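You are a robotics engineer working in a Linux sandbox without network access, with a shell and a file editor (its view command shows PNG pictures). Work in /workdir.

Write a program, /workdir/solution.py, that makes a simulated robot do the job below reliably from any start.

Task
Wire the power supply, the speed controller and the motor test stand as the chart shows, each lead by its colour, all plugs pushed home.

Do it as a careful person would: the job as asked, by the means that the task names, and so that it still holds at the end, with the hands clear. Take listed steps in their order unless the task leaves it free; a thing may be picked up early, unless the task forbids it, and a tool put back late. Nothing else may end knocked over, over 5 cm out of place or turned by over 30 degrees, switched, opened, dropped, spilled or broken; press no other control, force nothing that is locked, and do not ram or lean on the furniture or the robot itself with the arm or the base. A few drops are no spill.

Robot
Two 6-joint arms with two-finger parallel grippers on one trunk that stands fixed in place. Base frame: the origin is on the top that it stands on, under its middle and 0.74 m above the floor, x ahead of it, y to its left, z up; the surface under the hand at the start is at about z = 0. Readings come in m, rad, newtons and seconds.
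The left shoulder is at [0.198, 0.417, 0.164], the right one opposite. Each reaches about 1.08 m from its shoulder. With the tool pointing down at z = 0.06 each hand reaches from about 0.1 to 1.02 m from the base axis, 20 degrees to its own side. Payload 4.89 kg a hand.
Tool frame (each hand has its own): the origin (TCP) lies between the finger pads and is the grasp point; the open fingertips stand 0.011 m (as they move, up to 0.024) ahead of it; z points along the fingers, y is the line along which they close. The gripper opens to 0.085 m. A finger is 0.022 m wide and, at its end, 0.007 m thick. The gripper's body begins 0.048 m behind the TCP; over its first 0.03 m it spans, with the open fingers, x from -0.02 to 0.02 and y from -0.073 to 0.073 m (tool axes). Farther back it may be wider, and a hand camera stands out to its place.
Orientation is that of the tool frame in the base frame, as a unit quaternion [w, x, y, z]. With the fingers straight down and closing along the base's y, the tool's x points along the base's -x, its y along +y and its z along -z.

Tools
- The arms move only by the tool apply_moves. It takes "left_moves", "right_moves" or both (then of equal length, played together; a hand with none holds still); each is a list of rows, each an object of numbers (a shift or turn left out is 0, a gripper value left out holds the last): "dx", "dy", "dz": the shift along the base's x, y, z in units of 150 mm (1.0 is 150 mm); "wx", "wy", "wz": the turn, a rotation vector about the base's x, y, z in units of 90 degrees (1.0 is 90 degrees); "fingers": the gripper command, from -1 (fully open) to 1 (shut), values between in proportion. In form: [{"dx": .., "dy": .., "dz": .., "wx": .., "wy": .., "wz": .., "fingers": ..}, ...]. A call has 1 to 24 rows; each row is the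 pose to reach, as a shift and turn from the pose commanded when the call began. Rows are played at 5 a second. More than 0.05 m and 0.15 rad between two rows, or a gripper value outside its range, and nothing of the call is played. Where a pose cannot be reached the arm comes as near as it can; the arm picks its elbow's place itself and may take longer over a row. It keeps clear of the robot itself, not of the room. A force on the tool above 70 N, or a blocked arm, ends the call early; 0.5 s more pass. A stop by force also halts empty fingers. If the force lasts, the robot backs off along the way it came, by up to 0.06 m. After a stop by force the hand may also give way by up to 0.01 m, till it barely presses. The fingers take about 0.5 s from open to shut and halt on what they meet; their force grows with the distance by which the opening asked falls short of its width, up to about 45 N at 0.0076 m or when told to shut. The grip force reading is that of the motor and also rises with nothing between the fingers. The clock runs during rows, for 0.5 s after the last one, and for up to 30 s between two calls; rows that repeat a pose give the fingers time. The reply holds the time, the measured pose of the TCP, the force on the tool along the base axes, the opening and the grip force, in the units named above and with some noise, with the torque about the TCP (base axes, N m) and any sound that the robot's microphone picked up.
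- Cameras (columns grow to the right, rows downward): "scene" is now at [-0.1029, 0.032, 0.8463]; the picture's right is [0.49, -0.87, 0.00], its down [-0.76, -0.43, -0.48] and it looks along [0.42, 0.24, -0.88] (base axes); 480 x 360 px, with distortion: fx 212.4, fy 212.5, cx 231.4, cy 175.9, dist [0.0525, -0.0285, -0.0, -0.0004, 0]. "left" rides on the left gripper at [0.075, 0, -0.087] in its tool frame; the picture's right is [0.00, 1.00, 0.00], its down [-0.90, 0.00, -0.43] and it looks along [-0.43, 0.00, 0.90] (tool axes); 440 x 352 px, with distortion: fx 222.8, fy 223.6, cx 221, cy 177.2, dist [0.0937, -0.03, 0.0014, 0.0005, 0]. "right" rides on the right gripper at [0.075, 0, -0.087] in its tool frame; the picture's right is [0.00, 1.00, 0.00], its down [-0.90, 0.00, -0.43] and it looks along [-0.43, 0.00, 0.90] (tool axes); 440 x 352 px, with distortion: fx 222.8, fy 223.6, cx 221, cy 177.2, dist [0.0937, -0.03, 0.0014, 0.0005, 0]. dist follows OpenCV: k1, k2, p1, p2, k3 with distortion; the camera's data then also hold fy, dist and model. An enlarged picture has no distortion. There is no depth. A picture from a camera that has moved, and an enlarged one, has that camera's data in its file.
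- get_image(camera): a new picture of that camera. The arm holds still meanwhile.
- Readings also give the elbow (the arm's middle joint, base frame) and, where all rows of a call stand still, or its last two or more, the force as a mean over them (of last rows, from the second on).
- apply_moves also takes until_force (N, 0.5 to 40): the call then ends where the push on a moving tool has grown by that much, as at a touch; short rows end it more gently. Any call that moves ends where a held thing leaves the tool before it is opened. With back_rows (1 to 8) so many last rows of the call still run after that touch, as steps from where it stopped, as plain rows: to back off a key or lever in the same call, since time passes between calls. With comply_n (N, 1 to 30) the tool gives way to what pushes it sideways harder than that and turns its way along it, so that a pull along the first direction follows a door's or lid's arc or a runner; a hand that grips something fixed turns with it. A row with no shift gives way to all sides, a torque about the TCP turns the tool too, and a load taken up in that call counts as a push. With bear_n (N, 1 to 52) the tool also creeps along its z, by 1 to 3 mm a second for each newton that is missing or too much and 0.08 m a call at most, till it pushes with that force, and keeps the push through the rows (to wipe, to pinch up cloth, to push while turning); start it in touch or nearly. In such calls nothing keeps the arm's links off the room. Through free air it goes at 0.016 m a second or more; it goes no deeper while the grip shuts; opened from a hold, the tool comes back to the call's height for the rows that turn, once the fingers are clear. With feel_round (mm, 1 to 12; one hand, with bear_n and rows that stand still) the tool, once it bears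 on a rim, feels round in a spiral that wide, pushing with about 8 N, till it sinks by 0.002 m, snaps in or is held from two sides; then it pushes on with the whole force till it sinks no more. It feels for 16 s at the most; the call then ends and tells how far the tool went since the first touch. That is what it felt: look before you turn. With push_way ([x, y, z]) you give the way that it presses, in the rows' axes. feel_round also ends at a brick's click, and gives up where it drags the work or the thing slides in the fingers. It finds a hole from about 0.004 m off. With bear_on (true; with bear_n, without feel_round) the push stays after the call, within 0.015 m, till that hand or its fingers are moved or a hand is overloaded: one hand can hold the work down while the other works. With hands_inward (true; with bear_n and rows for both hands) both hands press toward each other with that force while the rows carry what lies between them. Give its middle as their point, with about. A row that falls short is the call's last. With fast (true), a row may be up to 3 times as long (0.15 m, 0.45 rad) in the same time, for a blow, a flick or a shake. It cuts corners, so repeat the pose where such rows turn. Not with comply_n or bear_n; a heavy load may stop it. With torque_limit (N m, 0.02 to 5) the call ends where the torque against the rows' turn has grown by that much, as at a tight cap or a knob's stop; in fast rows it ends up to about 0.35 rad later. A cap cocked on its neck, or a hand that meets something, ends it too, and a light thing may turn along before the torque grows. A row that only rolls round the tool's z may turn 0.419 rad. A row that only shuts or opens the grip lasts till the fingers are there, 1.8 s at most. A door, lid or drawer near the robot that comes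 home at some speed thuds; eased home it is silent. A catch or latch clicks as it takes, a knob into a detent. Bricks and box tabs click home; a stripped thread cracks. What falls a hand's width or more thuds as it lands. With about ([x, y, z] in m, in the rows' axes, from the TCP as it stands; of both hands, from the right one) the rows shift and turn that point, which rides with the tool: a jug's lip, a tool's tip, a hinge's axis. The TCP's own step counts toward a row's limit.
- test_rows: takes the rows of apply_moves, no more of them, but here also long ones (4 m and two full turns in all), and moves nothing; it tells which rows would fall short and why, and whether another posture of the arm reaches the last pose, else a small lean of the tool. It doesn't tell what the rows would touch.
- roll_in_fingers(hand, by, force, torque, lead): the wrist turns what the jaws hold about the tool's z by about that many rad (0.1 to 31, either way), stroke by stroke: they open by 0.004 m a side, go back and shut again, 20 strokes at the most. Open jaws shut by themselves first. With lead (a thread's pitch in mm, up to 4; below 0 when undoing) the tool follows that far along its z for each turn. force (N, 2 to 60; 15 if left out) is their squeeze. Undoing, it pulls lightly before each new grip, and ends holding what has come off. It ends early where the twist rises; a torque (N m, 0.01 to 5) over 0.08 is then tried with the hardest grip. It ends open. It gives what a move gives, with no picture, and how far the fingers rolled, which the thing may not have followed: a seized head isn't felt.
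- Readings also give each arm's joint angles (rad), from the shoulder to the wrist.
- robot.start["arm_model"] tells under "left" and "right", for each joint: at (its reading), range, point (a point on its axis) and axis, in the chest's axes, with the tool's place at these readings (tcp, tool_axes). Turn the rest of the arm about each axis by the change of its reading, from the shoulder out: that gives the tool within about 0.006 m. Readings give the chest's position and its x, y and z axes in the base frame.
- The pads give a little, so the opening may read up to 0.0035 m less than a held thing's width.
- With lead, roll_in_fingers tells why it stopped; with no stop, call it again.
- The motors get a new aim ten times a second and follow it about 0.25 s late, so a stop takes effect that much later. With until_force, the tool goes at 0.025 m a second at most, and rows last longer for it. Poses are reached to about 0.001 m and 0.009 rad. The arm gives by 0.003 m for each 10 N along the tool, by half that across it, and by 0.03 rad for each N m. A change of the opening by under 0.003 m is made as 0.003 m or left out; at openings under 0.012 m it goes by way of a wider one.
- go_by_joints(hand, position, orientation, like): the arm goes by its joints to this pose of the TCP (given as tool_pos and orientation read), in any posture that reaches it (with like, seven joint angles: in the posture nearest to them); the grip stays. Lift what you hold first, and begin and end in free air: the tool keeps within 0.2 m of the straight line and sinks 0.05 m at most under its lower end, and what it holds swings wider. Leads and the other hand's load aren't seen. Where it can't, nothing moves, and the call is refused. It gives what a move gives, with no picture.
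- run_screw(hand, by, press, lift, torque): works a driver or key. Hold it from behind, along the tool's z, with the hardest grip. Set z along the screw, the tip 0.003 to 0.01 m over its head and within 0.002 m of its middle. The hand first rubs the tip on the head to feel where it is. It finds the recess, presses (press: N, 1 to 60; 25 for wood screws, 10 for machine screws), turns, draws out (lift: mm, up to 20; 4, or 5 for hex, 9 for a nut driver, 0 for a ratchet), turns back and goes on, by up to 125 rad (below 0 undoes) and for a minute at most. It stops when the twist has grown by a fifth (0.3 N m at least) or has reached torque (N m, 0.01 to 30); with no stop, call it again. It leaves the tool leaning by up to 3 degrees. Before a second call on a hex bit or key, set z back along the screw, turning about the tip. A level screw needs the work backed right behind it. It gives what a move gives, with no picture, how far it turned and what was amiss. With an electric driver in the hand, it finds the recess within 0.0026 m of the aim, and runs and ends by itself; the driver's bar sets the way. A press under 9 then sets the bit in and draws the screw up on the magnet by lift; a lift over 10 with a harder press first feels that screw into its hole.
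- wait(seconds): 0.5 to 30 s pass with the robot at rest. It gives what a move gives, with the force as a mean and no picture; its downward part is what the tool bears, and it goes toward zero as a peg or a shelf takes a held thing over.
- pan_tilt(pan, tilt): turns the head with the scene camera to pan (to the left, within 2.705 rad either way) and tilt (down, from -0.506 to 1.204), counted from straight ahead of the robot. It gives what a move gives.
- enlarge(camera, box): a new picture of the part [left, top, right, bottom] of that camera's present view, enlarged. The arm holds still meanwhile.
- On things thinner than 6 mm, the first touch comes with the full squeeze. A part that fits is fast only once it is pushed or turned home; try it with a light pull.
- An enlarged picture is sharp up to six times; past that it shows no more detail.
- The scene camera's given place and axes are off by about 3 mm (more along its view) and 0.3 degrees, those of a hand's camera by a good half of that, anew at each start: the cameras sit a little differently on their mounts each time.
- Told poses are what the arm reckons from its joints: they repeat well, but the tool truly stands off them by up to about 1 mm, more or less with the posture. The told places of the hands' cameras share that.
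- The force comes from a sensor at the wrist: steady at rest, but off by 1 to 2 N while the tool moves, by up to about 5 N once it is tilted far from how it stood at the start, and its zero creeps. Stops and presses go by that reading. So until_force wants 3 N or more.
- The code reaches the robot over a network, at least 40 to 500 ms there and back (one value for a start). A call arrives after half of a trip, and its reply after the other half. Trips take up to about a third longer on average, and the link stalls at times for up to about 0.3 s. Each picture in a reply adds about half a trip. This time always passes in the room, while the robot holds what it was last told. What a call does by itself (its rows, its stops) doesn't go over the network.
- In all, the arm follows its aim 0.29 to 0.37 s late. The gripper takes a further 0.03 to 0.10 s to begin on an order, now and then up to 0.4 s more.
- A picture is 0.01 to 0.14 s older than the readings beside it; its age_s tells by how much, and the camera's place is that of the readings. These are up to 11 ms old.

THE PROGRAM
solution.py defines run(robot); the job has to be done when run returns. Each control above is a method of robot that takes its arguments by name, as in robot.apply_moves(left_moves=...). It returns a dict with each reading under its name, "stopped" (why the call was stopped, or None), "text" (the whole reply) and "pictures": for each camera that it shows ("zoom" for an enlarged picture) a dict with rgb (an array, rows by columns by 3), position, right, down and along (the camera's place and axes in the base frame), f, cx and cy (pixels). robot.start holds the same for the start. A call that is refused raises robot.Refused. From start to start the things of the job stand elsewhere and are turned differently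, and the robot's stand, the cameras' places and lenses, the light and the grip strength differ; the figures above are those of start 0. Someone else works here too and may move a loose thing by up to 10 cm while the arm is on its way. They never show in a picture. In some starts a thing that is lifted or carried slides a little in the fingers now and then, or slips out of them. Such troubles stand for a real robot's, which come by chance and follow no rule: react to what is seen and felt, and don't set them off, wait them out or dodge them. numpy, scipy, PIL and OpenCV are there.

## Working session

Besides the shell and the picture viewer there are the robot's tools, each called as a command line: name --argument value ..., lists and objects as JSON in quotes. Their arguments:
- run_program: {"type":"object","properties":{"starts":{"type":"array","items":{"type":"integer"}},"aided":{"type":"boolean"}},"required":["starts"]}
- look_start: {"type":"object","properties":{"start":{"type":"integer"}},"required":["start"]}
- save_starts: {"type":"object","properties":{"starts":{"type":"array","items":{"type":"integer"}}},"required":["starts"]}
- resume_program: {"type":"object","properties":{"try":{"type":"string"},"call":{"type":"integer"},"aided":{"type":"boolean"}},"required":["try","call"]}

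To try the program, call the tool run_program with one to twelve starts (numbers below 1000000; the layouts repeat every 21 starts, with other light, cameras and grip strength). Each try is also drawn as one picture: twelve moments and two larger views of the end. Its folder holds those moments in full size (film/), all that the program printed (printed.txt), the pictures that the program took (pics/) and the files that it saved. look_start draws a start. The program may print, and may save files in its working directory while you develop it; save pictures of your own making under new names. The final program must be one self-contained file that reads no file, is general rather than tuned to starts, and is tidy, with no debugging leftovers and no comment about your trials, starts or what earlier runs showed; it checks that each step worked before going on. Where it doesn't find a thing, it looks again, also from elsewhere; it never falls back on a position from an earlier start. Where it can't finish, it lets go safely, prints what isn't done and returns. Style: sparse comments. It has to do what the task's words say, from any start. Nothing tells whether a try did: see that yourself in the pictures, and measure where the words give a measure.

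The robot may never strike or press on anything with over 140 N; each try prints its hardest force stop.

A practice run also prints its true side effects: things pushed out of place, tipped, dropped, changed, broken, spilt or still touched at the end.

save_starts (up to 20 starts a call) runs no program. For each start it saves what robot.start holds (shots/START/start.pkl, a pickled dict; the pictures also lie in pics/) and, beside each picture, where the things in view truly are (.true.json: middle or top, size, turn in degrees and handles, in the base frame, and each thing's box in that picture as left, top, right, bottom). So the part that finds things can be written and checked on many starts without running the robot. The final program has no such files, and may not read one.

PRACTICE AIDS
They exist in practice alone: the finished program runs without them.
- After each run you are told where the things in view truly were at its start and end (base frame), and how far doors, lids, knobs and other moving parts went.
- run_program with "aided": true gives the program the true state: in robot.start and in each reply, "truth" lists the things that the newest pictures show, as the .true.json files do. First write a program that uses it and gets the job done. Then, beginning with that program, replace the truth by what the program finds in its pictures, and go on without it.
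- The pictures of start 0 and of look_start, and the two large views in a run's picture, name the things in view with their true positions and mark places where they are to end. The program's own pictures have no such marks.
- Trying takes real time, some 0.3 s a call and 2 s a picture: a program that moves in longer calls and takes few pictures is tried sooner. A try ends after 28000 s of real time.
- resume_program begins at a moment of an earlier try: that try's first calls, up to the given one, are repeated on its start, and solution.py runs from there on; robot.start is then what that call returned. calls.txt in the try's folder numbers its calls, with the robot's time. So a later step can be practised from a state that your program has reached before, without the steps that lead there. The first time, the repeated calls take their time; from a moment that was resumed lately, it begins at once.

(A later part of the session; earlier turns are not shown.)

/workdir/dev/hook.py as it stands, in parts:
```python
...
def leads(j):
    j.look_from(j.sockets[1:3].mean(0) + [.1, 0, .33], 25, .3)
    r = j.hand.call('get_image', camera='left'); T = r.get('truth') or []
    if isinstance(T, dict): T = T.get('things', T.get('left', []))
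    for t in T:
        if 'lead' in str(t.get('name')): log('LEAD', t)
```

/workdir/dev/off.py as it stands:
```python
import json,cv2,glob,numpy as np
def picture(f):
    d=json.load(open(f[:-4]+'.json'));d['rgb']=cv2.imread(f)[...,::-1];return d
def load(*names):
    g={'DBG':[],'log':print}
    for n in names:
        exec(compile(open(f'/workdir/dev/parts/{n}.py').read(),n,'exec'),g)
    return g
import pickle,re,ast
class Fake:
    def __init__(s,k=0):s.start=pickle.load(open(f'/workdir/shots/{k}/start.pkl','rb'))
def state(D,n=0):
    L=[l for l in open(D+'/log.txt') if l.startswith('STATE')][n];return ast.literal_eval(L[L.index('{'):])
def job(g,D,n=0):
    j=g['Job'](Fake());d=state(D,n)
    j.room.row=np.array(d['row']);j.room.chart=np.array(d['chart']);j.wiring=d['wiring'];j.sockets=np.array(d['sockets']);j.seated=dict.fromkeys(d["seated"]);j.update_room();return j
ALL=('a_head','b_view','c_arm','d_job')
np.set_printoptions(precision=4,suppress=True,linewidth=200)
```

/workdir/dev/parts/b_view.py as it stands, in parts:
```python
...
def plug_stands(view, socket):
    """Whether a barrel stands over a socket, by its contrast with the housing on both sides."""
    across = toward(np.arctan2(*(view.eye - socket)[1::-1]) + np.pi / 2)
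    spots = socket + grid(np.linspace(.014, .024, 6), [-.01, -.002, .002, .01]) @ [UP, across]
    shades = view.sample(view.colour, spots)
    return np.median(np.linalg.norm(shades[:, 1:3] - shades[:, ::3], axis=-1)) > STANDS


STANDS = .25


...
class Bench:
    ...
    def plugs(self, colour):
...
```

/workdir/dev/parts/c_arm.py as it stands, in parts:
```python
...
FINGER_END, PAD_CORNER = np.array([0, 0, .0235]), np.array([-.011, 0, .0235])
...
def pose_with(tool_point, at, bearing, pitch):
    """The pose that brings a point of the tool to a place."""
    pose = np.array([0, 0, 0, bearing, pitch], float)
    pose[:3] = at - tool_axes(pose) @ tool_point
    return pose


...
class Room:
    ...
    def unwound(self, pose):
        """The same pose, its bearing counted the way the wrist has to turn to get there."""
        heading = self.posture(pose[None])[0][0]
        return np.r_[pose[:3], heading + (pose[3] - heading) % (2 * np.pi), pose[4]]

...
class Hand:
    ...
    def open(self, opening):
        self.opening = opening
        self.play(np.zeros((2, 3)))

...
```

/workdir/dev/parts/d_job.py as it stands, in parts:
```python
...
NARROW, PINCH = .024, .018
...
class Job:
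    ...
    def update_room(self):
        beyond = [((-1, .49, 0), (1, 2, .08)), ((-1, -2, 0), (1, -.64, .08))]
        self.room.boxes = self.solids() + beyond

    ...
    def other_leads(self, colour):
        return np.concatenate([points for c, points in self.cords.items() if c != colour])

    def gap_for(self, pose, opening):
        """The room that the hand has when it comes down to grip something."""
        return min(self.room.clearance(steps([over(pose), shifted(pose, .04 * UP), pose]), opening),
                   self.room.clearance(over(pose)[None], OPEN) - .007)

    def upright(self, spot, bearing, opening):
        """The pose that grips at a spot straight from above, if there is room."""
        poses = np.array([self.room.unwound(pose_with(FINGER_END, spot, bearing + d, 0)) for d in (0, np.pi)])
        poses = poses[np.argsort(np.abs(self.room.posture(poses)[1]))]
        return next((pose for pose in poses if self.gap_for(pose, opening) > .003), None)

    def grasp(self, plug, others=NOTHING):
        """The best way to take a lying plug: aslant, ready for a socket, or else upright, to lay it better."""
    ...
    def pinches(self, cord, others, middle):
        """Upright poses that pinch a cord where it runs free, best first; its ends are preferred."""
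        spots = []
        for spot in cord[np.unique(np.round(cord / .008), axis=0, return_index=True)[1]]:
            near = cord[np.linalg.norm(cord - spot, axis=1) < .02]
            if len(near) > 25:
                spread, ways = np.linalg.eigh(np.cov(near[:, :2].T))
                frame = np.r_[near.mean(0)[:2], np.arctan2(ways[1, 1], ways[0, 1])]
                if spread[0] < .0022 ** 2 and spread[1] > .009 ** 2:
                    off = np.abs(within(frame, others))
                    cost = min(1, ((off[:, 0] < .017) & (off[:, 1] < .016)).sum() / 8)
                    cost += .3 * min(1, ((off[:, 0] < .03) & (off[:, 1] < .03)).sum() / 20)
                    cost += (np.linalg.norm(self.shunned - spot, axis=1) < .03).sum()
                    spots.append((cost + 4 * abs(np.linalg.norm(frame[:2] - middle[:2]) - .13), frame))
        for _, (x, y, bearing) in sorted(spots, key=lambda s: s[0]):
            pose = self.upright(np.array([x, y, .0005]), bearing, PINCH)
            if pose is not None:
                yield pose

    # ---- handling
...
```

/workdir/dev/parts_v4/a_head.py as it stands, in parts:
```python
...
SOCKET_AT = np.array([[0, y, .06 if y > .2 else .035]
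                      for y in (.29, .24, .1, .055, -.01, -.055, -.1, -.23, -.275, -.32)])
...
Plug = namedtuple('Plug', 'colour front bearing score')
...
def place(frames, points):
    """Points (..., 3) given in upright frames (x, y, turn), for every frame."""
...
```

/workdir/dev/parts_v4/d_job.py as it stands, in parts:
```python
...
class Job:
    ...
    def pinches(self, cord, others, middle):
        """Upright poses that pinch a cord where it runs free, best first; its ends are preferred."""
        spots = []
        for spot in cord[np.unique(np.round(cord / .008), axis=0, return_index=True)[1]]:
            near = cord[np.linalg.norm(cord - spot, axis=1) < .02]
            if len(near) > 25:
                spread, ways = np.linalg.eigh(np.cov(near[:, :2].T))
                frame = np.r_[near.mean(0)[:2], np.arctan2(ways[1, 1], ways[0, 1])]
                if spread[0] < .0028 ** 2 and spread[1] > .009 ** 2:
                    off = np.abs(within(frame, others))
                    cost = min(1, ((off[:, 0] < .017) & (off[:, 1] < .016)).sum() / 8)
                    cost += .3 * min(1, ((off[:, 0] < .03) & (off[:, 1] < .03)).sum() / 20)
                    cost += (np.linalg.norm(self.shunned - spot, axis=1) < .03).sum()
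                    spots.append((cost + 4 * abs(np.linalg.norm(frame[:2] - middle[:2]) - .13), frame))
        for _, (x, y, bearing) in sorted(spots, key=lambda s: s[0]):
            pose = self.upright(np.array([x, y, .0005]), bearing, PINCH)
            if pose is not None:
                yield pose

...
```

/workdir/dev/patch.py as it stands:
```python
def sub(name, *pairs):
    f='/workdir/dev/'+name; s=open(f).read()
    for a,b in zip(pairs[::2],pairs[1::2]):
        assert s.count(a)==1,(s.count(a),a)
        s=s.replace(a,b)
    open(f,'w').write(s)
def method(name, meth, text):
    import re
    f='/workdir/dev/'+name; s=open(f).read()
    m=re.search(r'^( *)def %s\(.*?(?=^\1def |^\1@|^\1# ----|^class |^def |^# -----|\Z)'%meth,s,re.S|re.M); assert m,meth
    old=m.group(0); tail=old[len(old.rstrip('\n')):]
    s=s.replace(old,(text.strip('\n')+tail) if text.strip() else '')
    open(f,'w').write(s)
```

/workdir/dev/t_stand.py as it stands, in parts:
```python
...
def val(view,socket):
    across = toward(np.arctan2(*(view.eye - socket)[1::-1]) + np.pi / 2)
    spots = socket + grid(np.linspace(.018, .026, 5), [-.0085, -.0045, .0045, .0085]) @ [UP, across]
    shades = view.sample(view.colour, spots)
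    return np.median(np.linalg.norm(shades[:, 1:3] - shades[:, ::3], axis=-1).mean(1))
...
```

View /workdir/dev/m1.png

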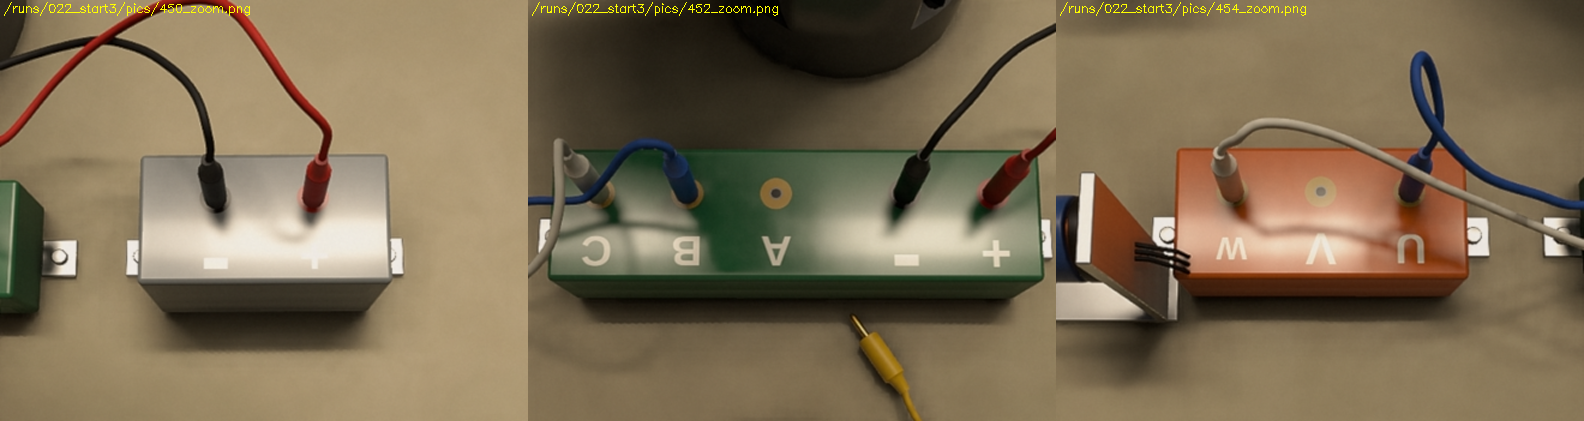

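```bash
cd /workdir/dev; python3 - <<'E'
from patch import *
sub('parts/b_view.py',"np.linspace(.014, .024, 6), [-.01, -.002, .002, .01]","np.linspace(.018, .026, 5), [-.0085, -.0045, .0045, .0085]",
"axis=-1)) > STANDS\n\n\nSTANDS = .25\n","axis=-1).mean(1)) > .12\n")
E
cat >> hook.py <<'E'
_withdraw = Job.withdraw
def withdraw(self):
    _withdraw(self)
    if self.sockets is not None and self.robot.start.get('truth'):
        leads(self)
Job.withdraw = withdraw
E
sed -i "s/if 'lead' in str(t.get('name')): log('LEAD', t)/if 'lead' in str(t.get('name')) or 'plug' in str(t.get('name')): log('LEAD', t['name'], t['centre'], t.get('corners') if 'lead' in t['name'] else '')/" hook.py
python3 build.py hook.py; cat t_plan.py | head -40; timeout 500 python3 t_plan.py 2 3 7 2>&1 | tail -30
```

```text
1349 lines
from off import *
import time,sys
from t_dbg import why
g=load(*ALL);globals().update(g)
W={'black': (1, 3), 'red': (0, 2), 'blue': (5, 7), 'white': (6, 9), 'yellow': (4, 8)}
def at(j,pose):
    q=Rotation.from_matrix(tool_axes(pose)).as_quat();j.hand.reply={**j.hand.reply,'left_tool_pos':list(pose[:3]),'left_orientation':[q[3],*q[:3]]}
for k,d in pickle.load(open('cache.pkl','rb')).items():
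    if len(sys.argv)>1 and str(k) not in sys.argv[1:]:continue
    j=Job(Fake());j.room.row=d['row'];j.room.chart=d['chart'];j.sockets=place(d['row'],SOCKET_AT);j.wiring=W;j.update_room()
    j.plugs={c:[Plug(*p) for p in P] for c,P in d['plugs'].items()};j.cords=dict(d['cords'])
    print('== start',k,'row',d['row'][1].round(2),'chart',d['chart'].round(2))
    while j.open_colours():
        t=time.time();c,gr=j.choose();s='%-6s grasp %s'%(c,'NONE' if gr is None else '%.2f'%gr.cost)
        if gr and not gr.pose[4]:
            j.colour=c;b=next(j.berths(gr.plug.front),None);s+=' LAY %s'%(b and ((b.front-gr.plug.front)[:2].round(2),round(np.degrees(wrap(b.bearing-gr.plug.bearing)))),);gr=j.grasp(b)
        if gr is None:
            P=next(j.pinches(j.cords[c],j.other_leads(c),np.median(j.cords[c],0)),None);s+=' pinch %s'%(None if P is None else P.round(2))
        try:way,L=j.plan_landing(c,shifted(gr.pose,.035*UP) if gr else np.array([.38,j.room.row[1],.2,np.pi,0]))
        except Setback:print(s,'NO LANDING');j.seated.update(dict.fromkeys(W[c]));continue
        pl=L.plug
        s+=' way %d | %-12s b%4.0f land %.2f %s %4.0f turn %4.0f/%3.0f'%(len(way),SOCKETS[L.socket],np.degrees(L.poses[-1][3]),L.cost,(pl.front-[*d['row'][:2],0])[:2].round(2),np.degrees(pl.bearing),np.degrees(L.poses[0][3]),np.degrees(L.poses[0][4]))
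        j.seated[L.socket]=None;j.update_room();j.colour=c;G=[j.grasp(pl,j.other_leads(c))];G=G if G[0].pose[4] else [j.grasp(next(j.berths(pl.front)))._replace(cost=9)];s2=sum(W[c])-L.socket
        at(j,shifted(G[0].pose,.03*UP));r=j.room.first_clear(j.hand.pose,j.arches(L.socket,s2),.012,j.tether(L.socket))
        s+=' | 2nd %.2f '%G[0].cost+('NO WAY' if r is None else 'b%4.0f back %.2f z %.2f %.2f'%(np.degrees(r[-1][3]),r[-1][0]-r[2][0],r[0][2],r[2][2]))
        if r is None:
            T=j.tether(L.socket)
            for n,way in enumerate(j.arches(L.socket,s2)):
                if n in (0,12):
                    P=[j.room.unwound(p) for p in (j.hand.pose,*way)]
                    s+='\n     start %.3f '%j.room.clearance(P[0][None],.012)+str([(round(np.degrees(b[3])),why(j.room,steps([a,b]))) +(() if T(steps([a,b])) else ('TETHER',)) for a,b in zip(P,P[1:]) if j.room.clearance(steps([a,b]),.012)<.015 or not T(steps([a,b]))])
        j.seated[s2]=None;j.update_room();j.cords[c]=np.zeros((0,3));print(s,'%.1fs'%(time.time()-t))
== start 2 row 0.34 chart [0.47 0.25 0.11]
red    grasp 0.01 way 3 | controller + b 360 land 0.54 [ 0.13 -0.1 ]  -51 turn  317/-15 | 2nd 0.70 b 360 back 0.02 z 0.14 0.24 0.9s
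blue   grasp 0.06 way 3 | U            b   0 land 0.05 [ 0.14 -0.04]   48 turn   50/-30 | 2nd 0.05 b  30 back 0.00 z 0.14 0.24 1.3s
white  grasp 0.04 way 3 | C            b  10 land 0.40 [0.14 0.09]   48 turn   74/-30 | 2nd 0.52 b  30 back 0.08 z 0.14 0.19 1.0s
black  grasp 0.68 way 3 | controller - b 360 land 0.50 [ 0.13 -0.14]  -51 turn  310/-15 | 2nd 0.70 b 360 back 0.02 z 0.14 0.24 0.9s
yellow grasp NONE pinch None way 3 | A            b 350 land 0.58 [0.13 0.19]   51 turn  350/-45 | 2nd 0.70 b   0 back 0.06 z 0.14 0.14 1.4s
== start 3 row 0.39 chart [ 0.46  0.3  -0.14]
red    grasp 0.09 way 3 | supply +     b 360 land 0.24 [0.13 0.09]  -51 turn  348/-45 | 2nd 0.24 b 360 back 0.08 z 0.14 0.26 0.9s
blue   grasp 0.21 way 3 | B            b 350 land 0.73 [0.12 0.15]   53 turn  350/-45 | 2nd 0.70 b   0 back 0.08 z 0.14 0.24 1.2s
white  grasp 0.00 way 3 | C            b 330 land 0.68 [0.17 0.06]   39 turn  330/-15 | 2nd 0.50 b  30 back 0.08 z 0.14 0.19 1.0s
black  grasp 0.68 way 3 | controller - b 360 land 0.45 [ 0.14 -0.13]  -48 turn  310/-30 | 2nd 0.62 b 360 back 0.02 z 0.14 0.24 0.9s
yellow grasp NONE pinch [0.3  0.25 0.02 1.87 0.  ] way 3 | A            b 360 land 0.53 [0.14 0.18]   48 turn  360/-30 | 2nd 0.70 b   0 back 0.06 z 0.14 0.14 1.4s
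== start 7 row 0.24 chart [0.46 0.3  0.09]
red    grasp 0.00 way 3 | controller + b 350 land 0.65 [ 0.13 -0.1 ]  -51 turn  297/-30 | 2nd 0.70 b 360 back 0.02 z 0.14 0.24 0.8s
black  grasp 0.27 way 3 | controller - b  30 land 0.71 [ 0.13 -0.14]  -51 turn   30/-45 | 2nd 0.60 b 360 back 0.02 z 0.14 0.24 0.7s
blue   grasp 0.00 way 3 | U            b   0 land 0.14 [ 0.15 -0.05]   45 turn   37/-45 | 2nd 0.20 b   0 back 0.08 z 0.14 0.24 1.4s
white  grasp 0.28 way 3 | C            b   0 land 0.04 [0.13 0.1 ]   51 turn   62/-30 | 2nd 0.20 b  30 back 0.08 z 0.14 0.19 1.2s
yellow grasp 0.19 way 3 | V            b   0 land 0.09 [ 0.14 -0.09]   48 turn   31/-45 | 2nd 0.22 b  10 back 0.06 z 0.14 0.14 1.3s
```

```bash
cd /workdir/dev; cat > t_pinch.py <<'E'
from off import *
import sys
g=load(*ALL);globals().update(g)
W={'black': (1, 3), 'red': (0, 2), 'blue': (5, 7), 'white': (6, 9), 'yellow': (4, 8)}
for k,d in pickle.load(open('cache.pkl','rb')).items():
    j=Job(Fake());j.room.row=d['row'];j.room.chart=d['chart'];j.sockets=place(d['row'],SOCKET_AT);j.wiring=W;j.update_room()
    j.plugs={c:[Plug(*p) for p in P] for c,P in d['plugs'].items()};j.cords=dict(d['cords'])
    s='%2d'%k
    for c in W:
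        P=list(islice(j.pinches(j.cords[c],j.other_leads(c),np.median(j.cords[c],0)),30))
        G=[j.grasp(p) for p in j.plugs[c]]
        s+=' | %s %s n%d x%.3f'%(c,[None if x is None else round(float(x.cost),1) for x in G],len(P),np.median(j.cords[c],0)[0])
    print(s)
E
python3 t_pinch.py; sed -i 's/spread\[0\] < .0022/spread[0] < .0028/' parts/d_job.py; python3 t_pinch.py;  sed -i 's/spread\[0\] < .0028/spread[0] < .0022/' parts/d_job.py; grep -n "CHOSE yellow\|^      yellow" ../runs/022_start2/log.txt | cut -c1-120
```

```text
 0 | black [0.0, 0.2] n30 x0.332 | red [0.0, None] n26 x0.376 | blue [0.1, 0.0] n30 x0.380 | white [0.0, 0.0] n30 x0.390 | yellow [0.9, 0.0] n22 x0.302
10 | black [0.0, 0.3] n30 x0.350 | red [0.0, 0.0] n30 x0.446 | blue [0.0, 0.1] n30 x0.432 | white [0.0, 0.3] n30 x0.332 | yellow [0.9, 0.3] n30 x0.318
11 | black [0.4, 0.9] n6 x0.286 | red [0.9, 0.0] n30 x0.326 | blue [0.0, 0.0] n30 x0.392 | white [0.0] n30 x0.340 | yellow [0.0, 0.0] n30 x0.334
12 | black [0.8, 0.4] n16 x0.308 | red [0.3] n23 x0.484 | blue [0.0, 0.0] n30 x0.398 | white [0.0, 0.0] n30 x0.350 | yellow [0.0, 0.0] n30 x0.362
14 | black [0.2, 0.9] n17 x0.307 | red [0.0, 0.3] n30 x0.362 | blue [0.1, 0.0] n30 x0.416 | white [0.0, 0.0] n30 x0.366 | yellow [0.2, None] n30 x0.312
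19 | black [None, 0.9] n2 x0.284 | red [0.0, 0.0] n30 x0.390 | blue [0.0, 0.0] n30 x0.406 | white [0.0, 0.2] n30 x0.330 | yellow [0.0, 0.4] n30 x0.334
 2 | black [0.6, 0.9] n6 x0.292 | red [0.0, 0.9] n26 x0.330 | blue [0.0, 0.3] n30 x0.416 | white [0.0, 0.0] n30 x0.332 | yellow [None] n0 x0.292
 3 | black [0.6, 0.9] n0 x0.298 | red [0.1, 0.0] n30 x0.402 | blue [0.2, 0.1] n30 x0.392 | white [0.0, 0.0] n30 x0.349 | yellow [None, None] n16 x0.300
 4 | black [0.0, 0.0] n30 x0.368 | red [0.3] n30 x0.414 | blue [0.0, 0.0] n30 x0.396 | white [0.0, 0.0] n30 x0.370 | yellow [0.0, 0.9] n22 x0.326
 5 | black [0.9, 0.8] n5 x0.292 | red [0.0, 0.0] n30 x0.380 | blue [0.0, 0.0] n30 x0.402 | white [0.0, 0.0] n30 x0.358 | yellow [0.3, 0.6] n30 x0.324
 7 | black [0.3, None] n19 x0.308 | red [0.0, 0.0] n30 x0.372 | blue [0.0, 0.0] n30 x0.404 | white [0.3, None] n19 x0.312 | yellow [0.6, 0.2] n27 x0.322
 8 | black [0.9, 0.8] n6 x0.296 | red [0.0, 0.0] n30 x0.405 | blue [0.0, 0.0] n30 x0.408 | white [0.1, 0.4] n30 x0.304 | yellow [0.0, None] n30 x0.336
 0 | black [0.0, 0.2] n30 x0.332 | red [0.0, None] n30 x0.376 | blue [0.1, 0.0] n30 x0.380 | white [0.0, 0.0] n30 x0.390 | yellow [0.9, 0.0] n26 x0.302
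10 | black [0.0, 0.3] n30 x0.350 | red [0.0, 0.0] n30 x0.446 | blue [0.0, 0.1] n30 x0.432 | white [0.0, 0.3] n30 x0.332 | yellow [0.9, 0.3] n30 x0.318
11 | black [0.4, 0.9] n8 x0.286 | red [0.9, 0.0] n30 x0.326 | blue [0.0, 0.0] n30 x0.392 | white [0.0] n30 x0.340 | yellow [0.0, 0.0] n30 x0.334
12 | black [0.8, 0.4] n16 x0.308 | red [0.3] n23 x0.484 | blue [0.0, 0.0] n30 x0.398 | white [0.0, 0.0] n30 x0.350 | yellow [0.0, 0.0] n30 x0.362
14 | black [0.2, 0.9] n21 x0.307 | red [0.0, 0.3] n30 x0.362 | blue [0.1, 0.0] n30 x0.416 | white [0.0, 0.0] n30 x0.366 | yellow [0.2, None] n30 x0.312
19 | black [None, 0.9] n3 x0.284 | red [0.0, 0.0] n30 x0.390 | blue [0.0, 0.0] n30 x0.406 | white [0.0, 0.2] n30 x0.330 | yellow [0.0, 0.4] n30 x0.334
 2 | black [0.6, 0.9] n8 x0.292 | red [0.0, 0.9] n30 x0.330 | blue [0.0, 0.3] n30 x0.416 | white [0.0, 0.0] n30 x0.332 | yellow [None] n0 x0.292
 3 | black [0.6, 0.9] n5 x0.298 | red [0.1, 0.0] n30 x0.402 | blue [0.2, 0.1] n30 x0.392 | white [0.0, 0.0] n30 x0.349 | yellow [None, None] n16 x0.300
 4 | black [0.0, 0.0] n30 x0.368 | red [0.3] n30 x0.414 | blue [0.0, 0.0] n30 x0.396 | white [0.0, 0.0] n30 x0.370 | yellow [0.0, 0.9] n28 x0.326
 5 | black [0.9, 0.8] n5 x0.292 | red [0.0, 0.0] n30 x0.380 | blue [0.0, 0.0] n30 x0.402 | white [0.0, 0.0] n30 x0.358 | yellow [0.3, 0.6] n30 x0.324
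 7 | black [0.3, None] n22 x0.308 | red [0.0, 0.0] n30 x0.372 | blue [0.0, 0.0] n30 x0.404 | white [0.3, None] n23 x0.312 | yellow [0.6, 0.2] n30 x0.322
 8 | black [0.9, 0.8] n6 x0.296 | red [0.0, 0.0] n30 x0.405 | blue [0.0, 0.0] n30 x0.408 | white [0.1, 0.4] n30 x0.304 | yellow [0.0, None] n30 x0.336
30:      yellow [0.2966 0.3504] 88 1.72 []
105:      yellow [0.2972 0.3504] 85 1.6 []
195:      yellow [0.2972 0.3494] 85 1.64 []
259:      yellow [0.2962 0.3504] 88 1.69 []
329:      yellow [0.2966 0.3494] 87 1.72 []
330:CHOSE yellow None
351:      yellow [0.4946 0.5101] 11 1.58 [0.6]
352:      yellow [0.2775 0.288 ] 271 1.38 []
353:CHOSE yellow (0.6, array([0.4946, 0.5101]), 326)
```

```bash
cd /workdir/dev; python3 - <<'E'
from patch import *
D='parts/d_job.py'
sub(D,'''        for _, (x, y, bearing) in sorted(spots, key=lambda s: s[0]):
            pose = self.upright(np.array([x, y, .0005]), bearing, PINCH)
            if pose is not None:
                yield pose
''','''        spots = [(np.array([x, y, .0005]), bearing) for _, (x, y, bearing) in sorted(spots, key=lambda s: s[0])]
        yield from (pose for pose in (self.upright(*spot, PINCH) for spot in spots) if pose is not None)
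        for lean, (spot, bearing), side, turn in product((.35, .55), spots, (-1, 1), (0, np.pi)):
            pose = self.room.unwound(pose_with(PAD_CORNER, spot, bearing + turn + side * (lean + .15), lean))
            if self.gap_for(pose, PINCH) > .003:
                yield pose
''','"""Upright poses that pinch a cord where it runs free, best first; its ends are preferred."""',
'"""Poses that pinch a cord where it runs free, best first: near its ends, and upright rather than aslant."""')
E
sed -i "s/n%d x%.3f'%(c,\[None if x is None else round(float(x.cost),1) for x in G\],len(P)/n%d+%d x%.3f'%(c,[None if x is None else round(float(x.cost),1) for x in G],sum(p[4]==0 for p in P),sum(p[4]>0 for p in P)/" t_pinch.py; time python3 t_pinch.py; sed -n '328,362p' ../runs/022_start2/log.txt | grep -v "^STATE" | cut -c1-170;  grep -n "^STATE" ../runs/022_start2/log.txt | cut -c1-20 | cat -n | tail -6
```

```text
 0 | black [0.0, 0.2] n30+0 x0.332 | red [0.0, None] n26+4 x0.376 | blue [0.1, 0.0] n30+0 x0.380 | white [0.0, 0.0] n30+0 x0.390 | yellow [0.9, 0.0] n22+8 x0.302
10 | black [0.0, 0.3] n30+0 x0.350 | red [0.0, 0.0] n30+0 x0.446 | blue [0.0, 0.1] n30+0 x0.432 | white [0.0, 0.3] n30+0 x0.332 | yellow [0.9, 0.3] n30+0 x0.318
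11 | black [0.4, 0.9] n6+24 x0.286 | red [0.9, 0.0] n30+0 x0.326 | blue [0.0, 0.0] n30+0 x0.392 | white [0.0] n30+0 x0.340 | yellow [0.0, 0.0] n30+0 x0.334
12 | black [0.8, 0.4] n16+14 x0.308 | red [0.3] n23+7 x0.484 | blue [0.0, 0.0] n30+0 x0.398 | white [0.0, 0.0] n30+0 x0.350 | yellow [0.0, 0.0] n30+0 x0.362
14 | black [0.2, 0.9] n17+13 x0.307 | red [0.0, 0.3] n30+0 x0.362 | blue [0.1, 0.0] n30+0 x0.416 | white [0.0, 0.0] n30+0 x0.366 | yellow [0.2, None] n30+0 x0.312
19 | black [None, 0.9] n2+15 x0.284 | red [0.0, 0.0] n30+0 x0.390 | blue [0.0, 0.0] n30+0 x0.406 | white [0.0, 0.2] n30+0 x0.330 | yellow [0.0, 0.4] n30+0 x0.334
 2 | black [0.6, 0.9] n6+24 x0.292 | red [0.0, 0.9] n26+4 x0.330 | blue [0.0, 0.3] n30+0 x0.416 | white [0.0, 0.0] n30+0 x0.332 | yellow [None] n0+0 x0.292
 3 | black [0.6, 0.9] n0+28 x0.298 | red [0.1, 0.0] n30+0 x0.402 | blue [0.2, 0.1] n30+0 x0.392 | white [0.0, 0.0] n30+0 x0.349 | yellow [None, None] n16+14 x0.300
 4 | black [0.0, 0.0] n30+0 x0.368 | red [0.3] n30+0 x0.414 | blue [0.0, 0.0] n30+0 x0.396 | white [0.0, 0.0] n30+0 x0.370 | yellow [0.0, 0.9] n22+8 x0.326
 5 | black [0.9, 0.8] n5+25 x0.292 | red [0.0, 0.0] n30+0 x0.380 | blue [0.0, 0.0] n30+0 x0.402 | white [0.0, 0.0] n30+0 x0.358 | yellow [0.3, 0.6] n30+0 x0.324
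 7 | black [0.3, None] n19+11 x0.308 | red [0.0, 0.0] n30+0 x0.372 | blue [0.0, 0.0] n30+0 x0.404 | white [0.3, None] n19+11 x0.312 | yellow [0.6, 0.2] n27+3 x0.322
 8 | black [0.9, 0.8] n6+24 x0.296 | red [0.0, 0.0] n30+0 x0.405 | blue [0.0, 0.0] n30+0 x0.408 | white [0.1, 0.4] n30+0 x0.304 | yellow [0.0, None] n30+0 x0.336
234 survey<wire_next enlarge 1s 
      yellow [0.2966 0.3494] 87 1.72 []
CHOSE yellow None
235 draw_out<wire_next mv11 6s t552.8 p[0.2742 0.2078 0.1341] 242/0 j6 1.40 F[ 0.8 -0.3 -0.5] T[0.02 0.11 0.02] w0.0848 g0  
236 look_close<draw_out enlarge 1s 
DRAW [0.2594 0.1732 0.024  1.1327 0.    ] to [0.3352 0.1285 0.006 ] -1
237 close_on<draw_out mv23 16s t558.8 p[0.2586 0.1731 0.0592] 65/-0 j6 -1.55 F[ 0.5 -0.6 -0.2] T[0.07 0.06 0.02] w0.0179 g0  
238 close_on<draw_out mv5 13s t560.7 p[0.2599 0.1733 0.0243] 65/0 j6 -1.55 F[ 0.6 -0.6  0.5] T[0.05 0.08 0.01] w0.0179 g0  
239 close_on<draw_out mv5 57s t568.1 p[0.26   0.1732 0.0244] 65/0 j6 -1.55 F[ 0.4 -0.4 -0.1] T[0.06 0.06 0.01] w0.0029 g5  
240 draw_out<wire_next mv3 9s t569.6 p[0.259  0.1736 0.0584] 65/0 j6 -1.55 F[ 0.9 -0.3 -0.6] T[0.03 0.12 0.  ] w0.0029 g5  
241 draw_out<wire_next mv17 17s t573.9 p[0.3658 0.1484 0.3639] 88/-0 j6 -1.22 F[ 0.6  0.1 -0.7] T[-0.04  0.09  0.01] w0.0029 g4  
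242 draw_out<wire_next mv17 19s t578.2 p[0.335  0.0486 0.3801] 180/0 j6 0.63 F[ 0.7 -0.5 -0.7] T[0.08 0.07 0.02] w0.0029 g4  
243 draw_out<wire_next mv13 20s t581.7 p[0.3351 0.2525 0.2179] 180/-0 j6 0.13 F[ 0.2 -0.8 -0.5] T[0.11 0.01 0.02] w0.0029 g5  
244 draw_out<wire_next mv13 21s t585.2 p[0.3348 0.4281 0.035 ] 180/-0 j6 -0.55 F[ 0.1 -0.4 -0.1] T[0.04 0.01 0.02] w0.0029 g4  
245 draw_out<wire_next mv2 9s t586.7 p[0.335 0.429 0.035] 180/-0 j6 -0.55 F[ 0.3 -0.5 -0.3] T[0.05 0.03 0.01] w0.0240 g0  
246 draw_out<wire_next mv3 9s t588.2 p[0.3351 0.4282 0.1352] 180/-0 j6 -0.54 F[ 0.6 -0.5 -0.6] T[0.06 0.07 0.  ] w0.0240 g0  
247 look_from<survey mv10 7s t591.2 p[0.4072 0.6586 0.3068] 180/5 j6 -0.88 F[ 0.2 -0.6 -0.8] T[0.08 0.02 0.  ] w0.0851 g0  
248 survey<wire_next enlarge 1s 
249 look_from<survey mv11 7s t594.8 p[0.4073 0.3384 0.3069] 180/5 j6 -0.14 F[ 0.7 -0.1 -0.2] T[0.   0.1  0.01] w0.0851 g0  
250 survey<wire_next enlarge 1s 
251 look_from<survey mv10 7s t598.2 p[0.4076 0.019  0.3064] 180/5 j6 0.58 F[ 0.6  0.  -0.8] T[-0.01  0.09  0.02] w0.0851 g0  
252 survey<wire_next enlarge 2s 
      yellow [0.4946 0.5101] 11 1.58 [0.6]
      yellow [0.2775 0.288 ] 271 1.38 []
CHOSE yellow (0.6, array([0.4946, 0.5101]), 326)
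253 take<wire_next mv23 17s t604.3 p[0.4389 0.5216 0.1353] 336/45 j6 1.57 F[ 0.3 -0.6  1.6] T[0.1  0.17 0.03] w0.0851 g0  
254 look_close<take enlarge 2s 
      close [0.4947 0.5123 0.006 ] 12.0 1.8 off [0.0001 0.0022] (0.6, array([337.,  45.]))
255 close_on<take mv3 11s t606.4 p[0.4664 0.5112 0.0598] 337/45 j6 1.77 F[ 0.3 -0.4  1.5] T[0.08 0.16 0.03] w0.0317 g0  
256 close_on<take mv5 6s t608.3 p[0.4667 0.5117 0.0248] 337/45 j6 1.75 F[ 0.2 -0.4  1.7] T[0.09 0.17 0.03] w0.0317 g0  
257 close_on<take mv5 10s t610.7 p[0.4666 0.5118 0.025 ] 337/45 j6 1.75 F[ 0.2 -0.4  2.1] T[0.09 0.19 0.02] w0.0120 g27  
LANDING 0.58 A [0.3552 0.5241 0.006 ] 50.74103881897474 -45.0
258 first_end<wire_next mv16 37s t616.0 p[0.4249 0.5118 0.3602] 337/45 j6 1.54 F[ 0.3 -0.6  0.9] T[0.07 0.12 0.03] w0.0120 g27  
259 first_end<wire_next mv16 34s t620.2 p[0.4088 0.5973 0.3532] 350/-45 j6 2.60 F[-0.7  0.3 -2.5] T[0.03 0.11 0.08] w0.0120 g27  
    16	320:STATE3 227 {'row
    17	321:STATE 227 {'row'
    18	344:STATE 246 {'row'
    19	383:STATE 275 {'row'
    20	392:STATE2 282 {'row
    21	414:STATE3 299 {'row
real	0m14.345s
user	0m14.429s
sys	0m0.040s
```

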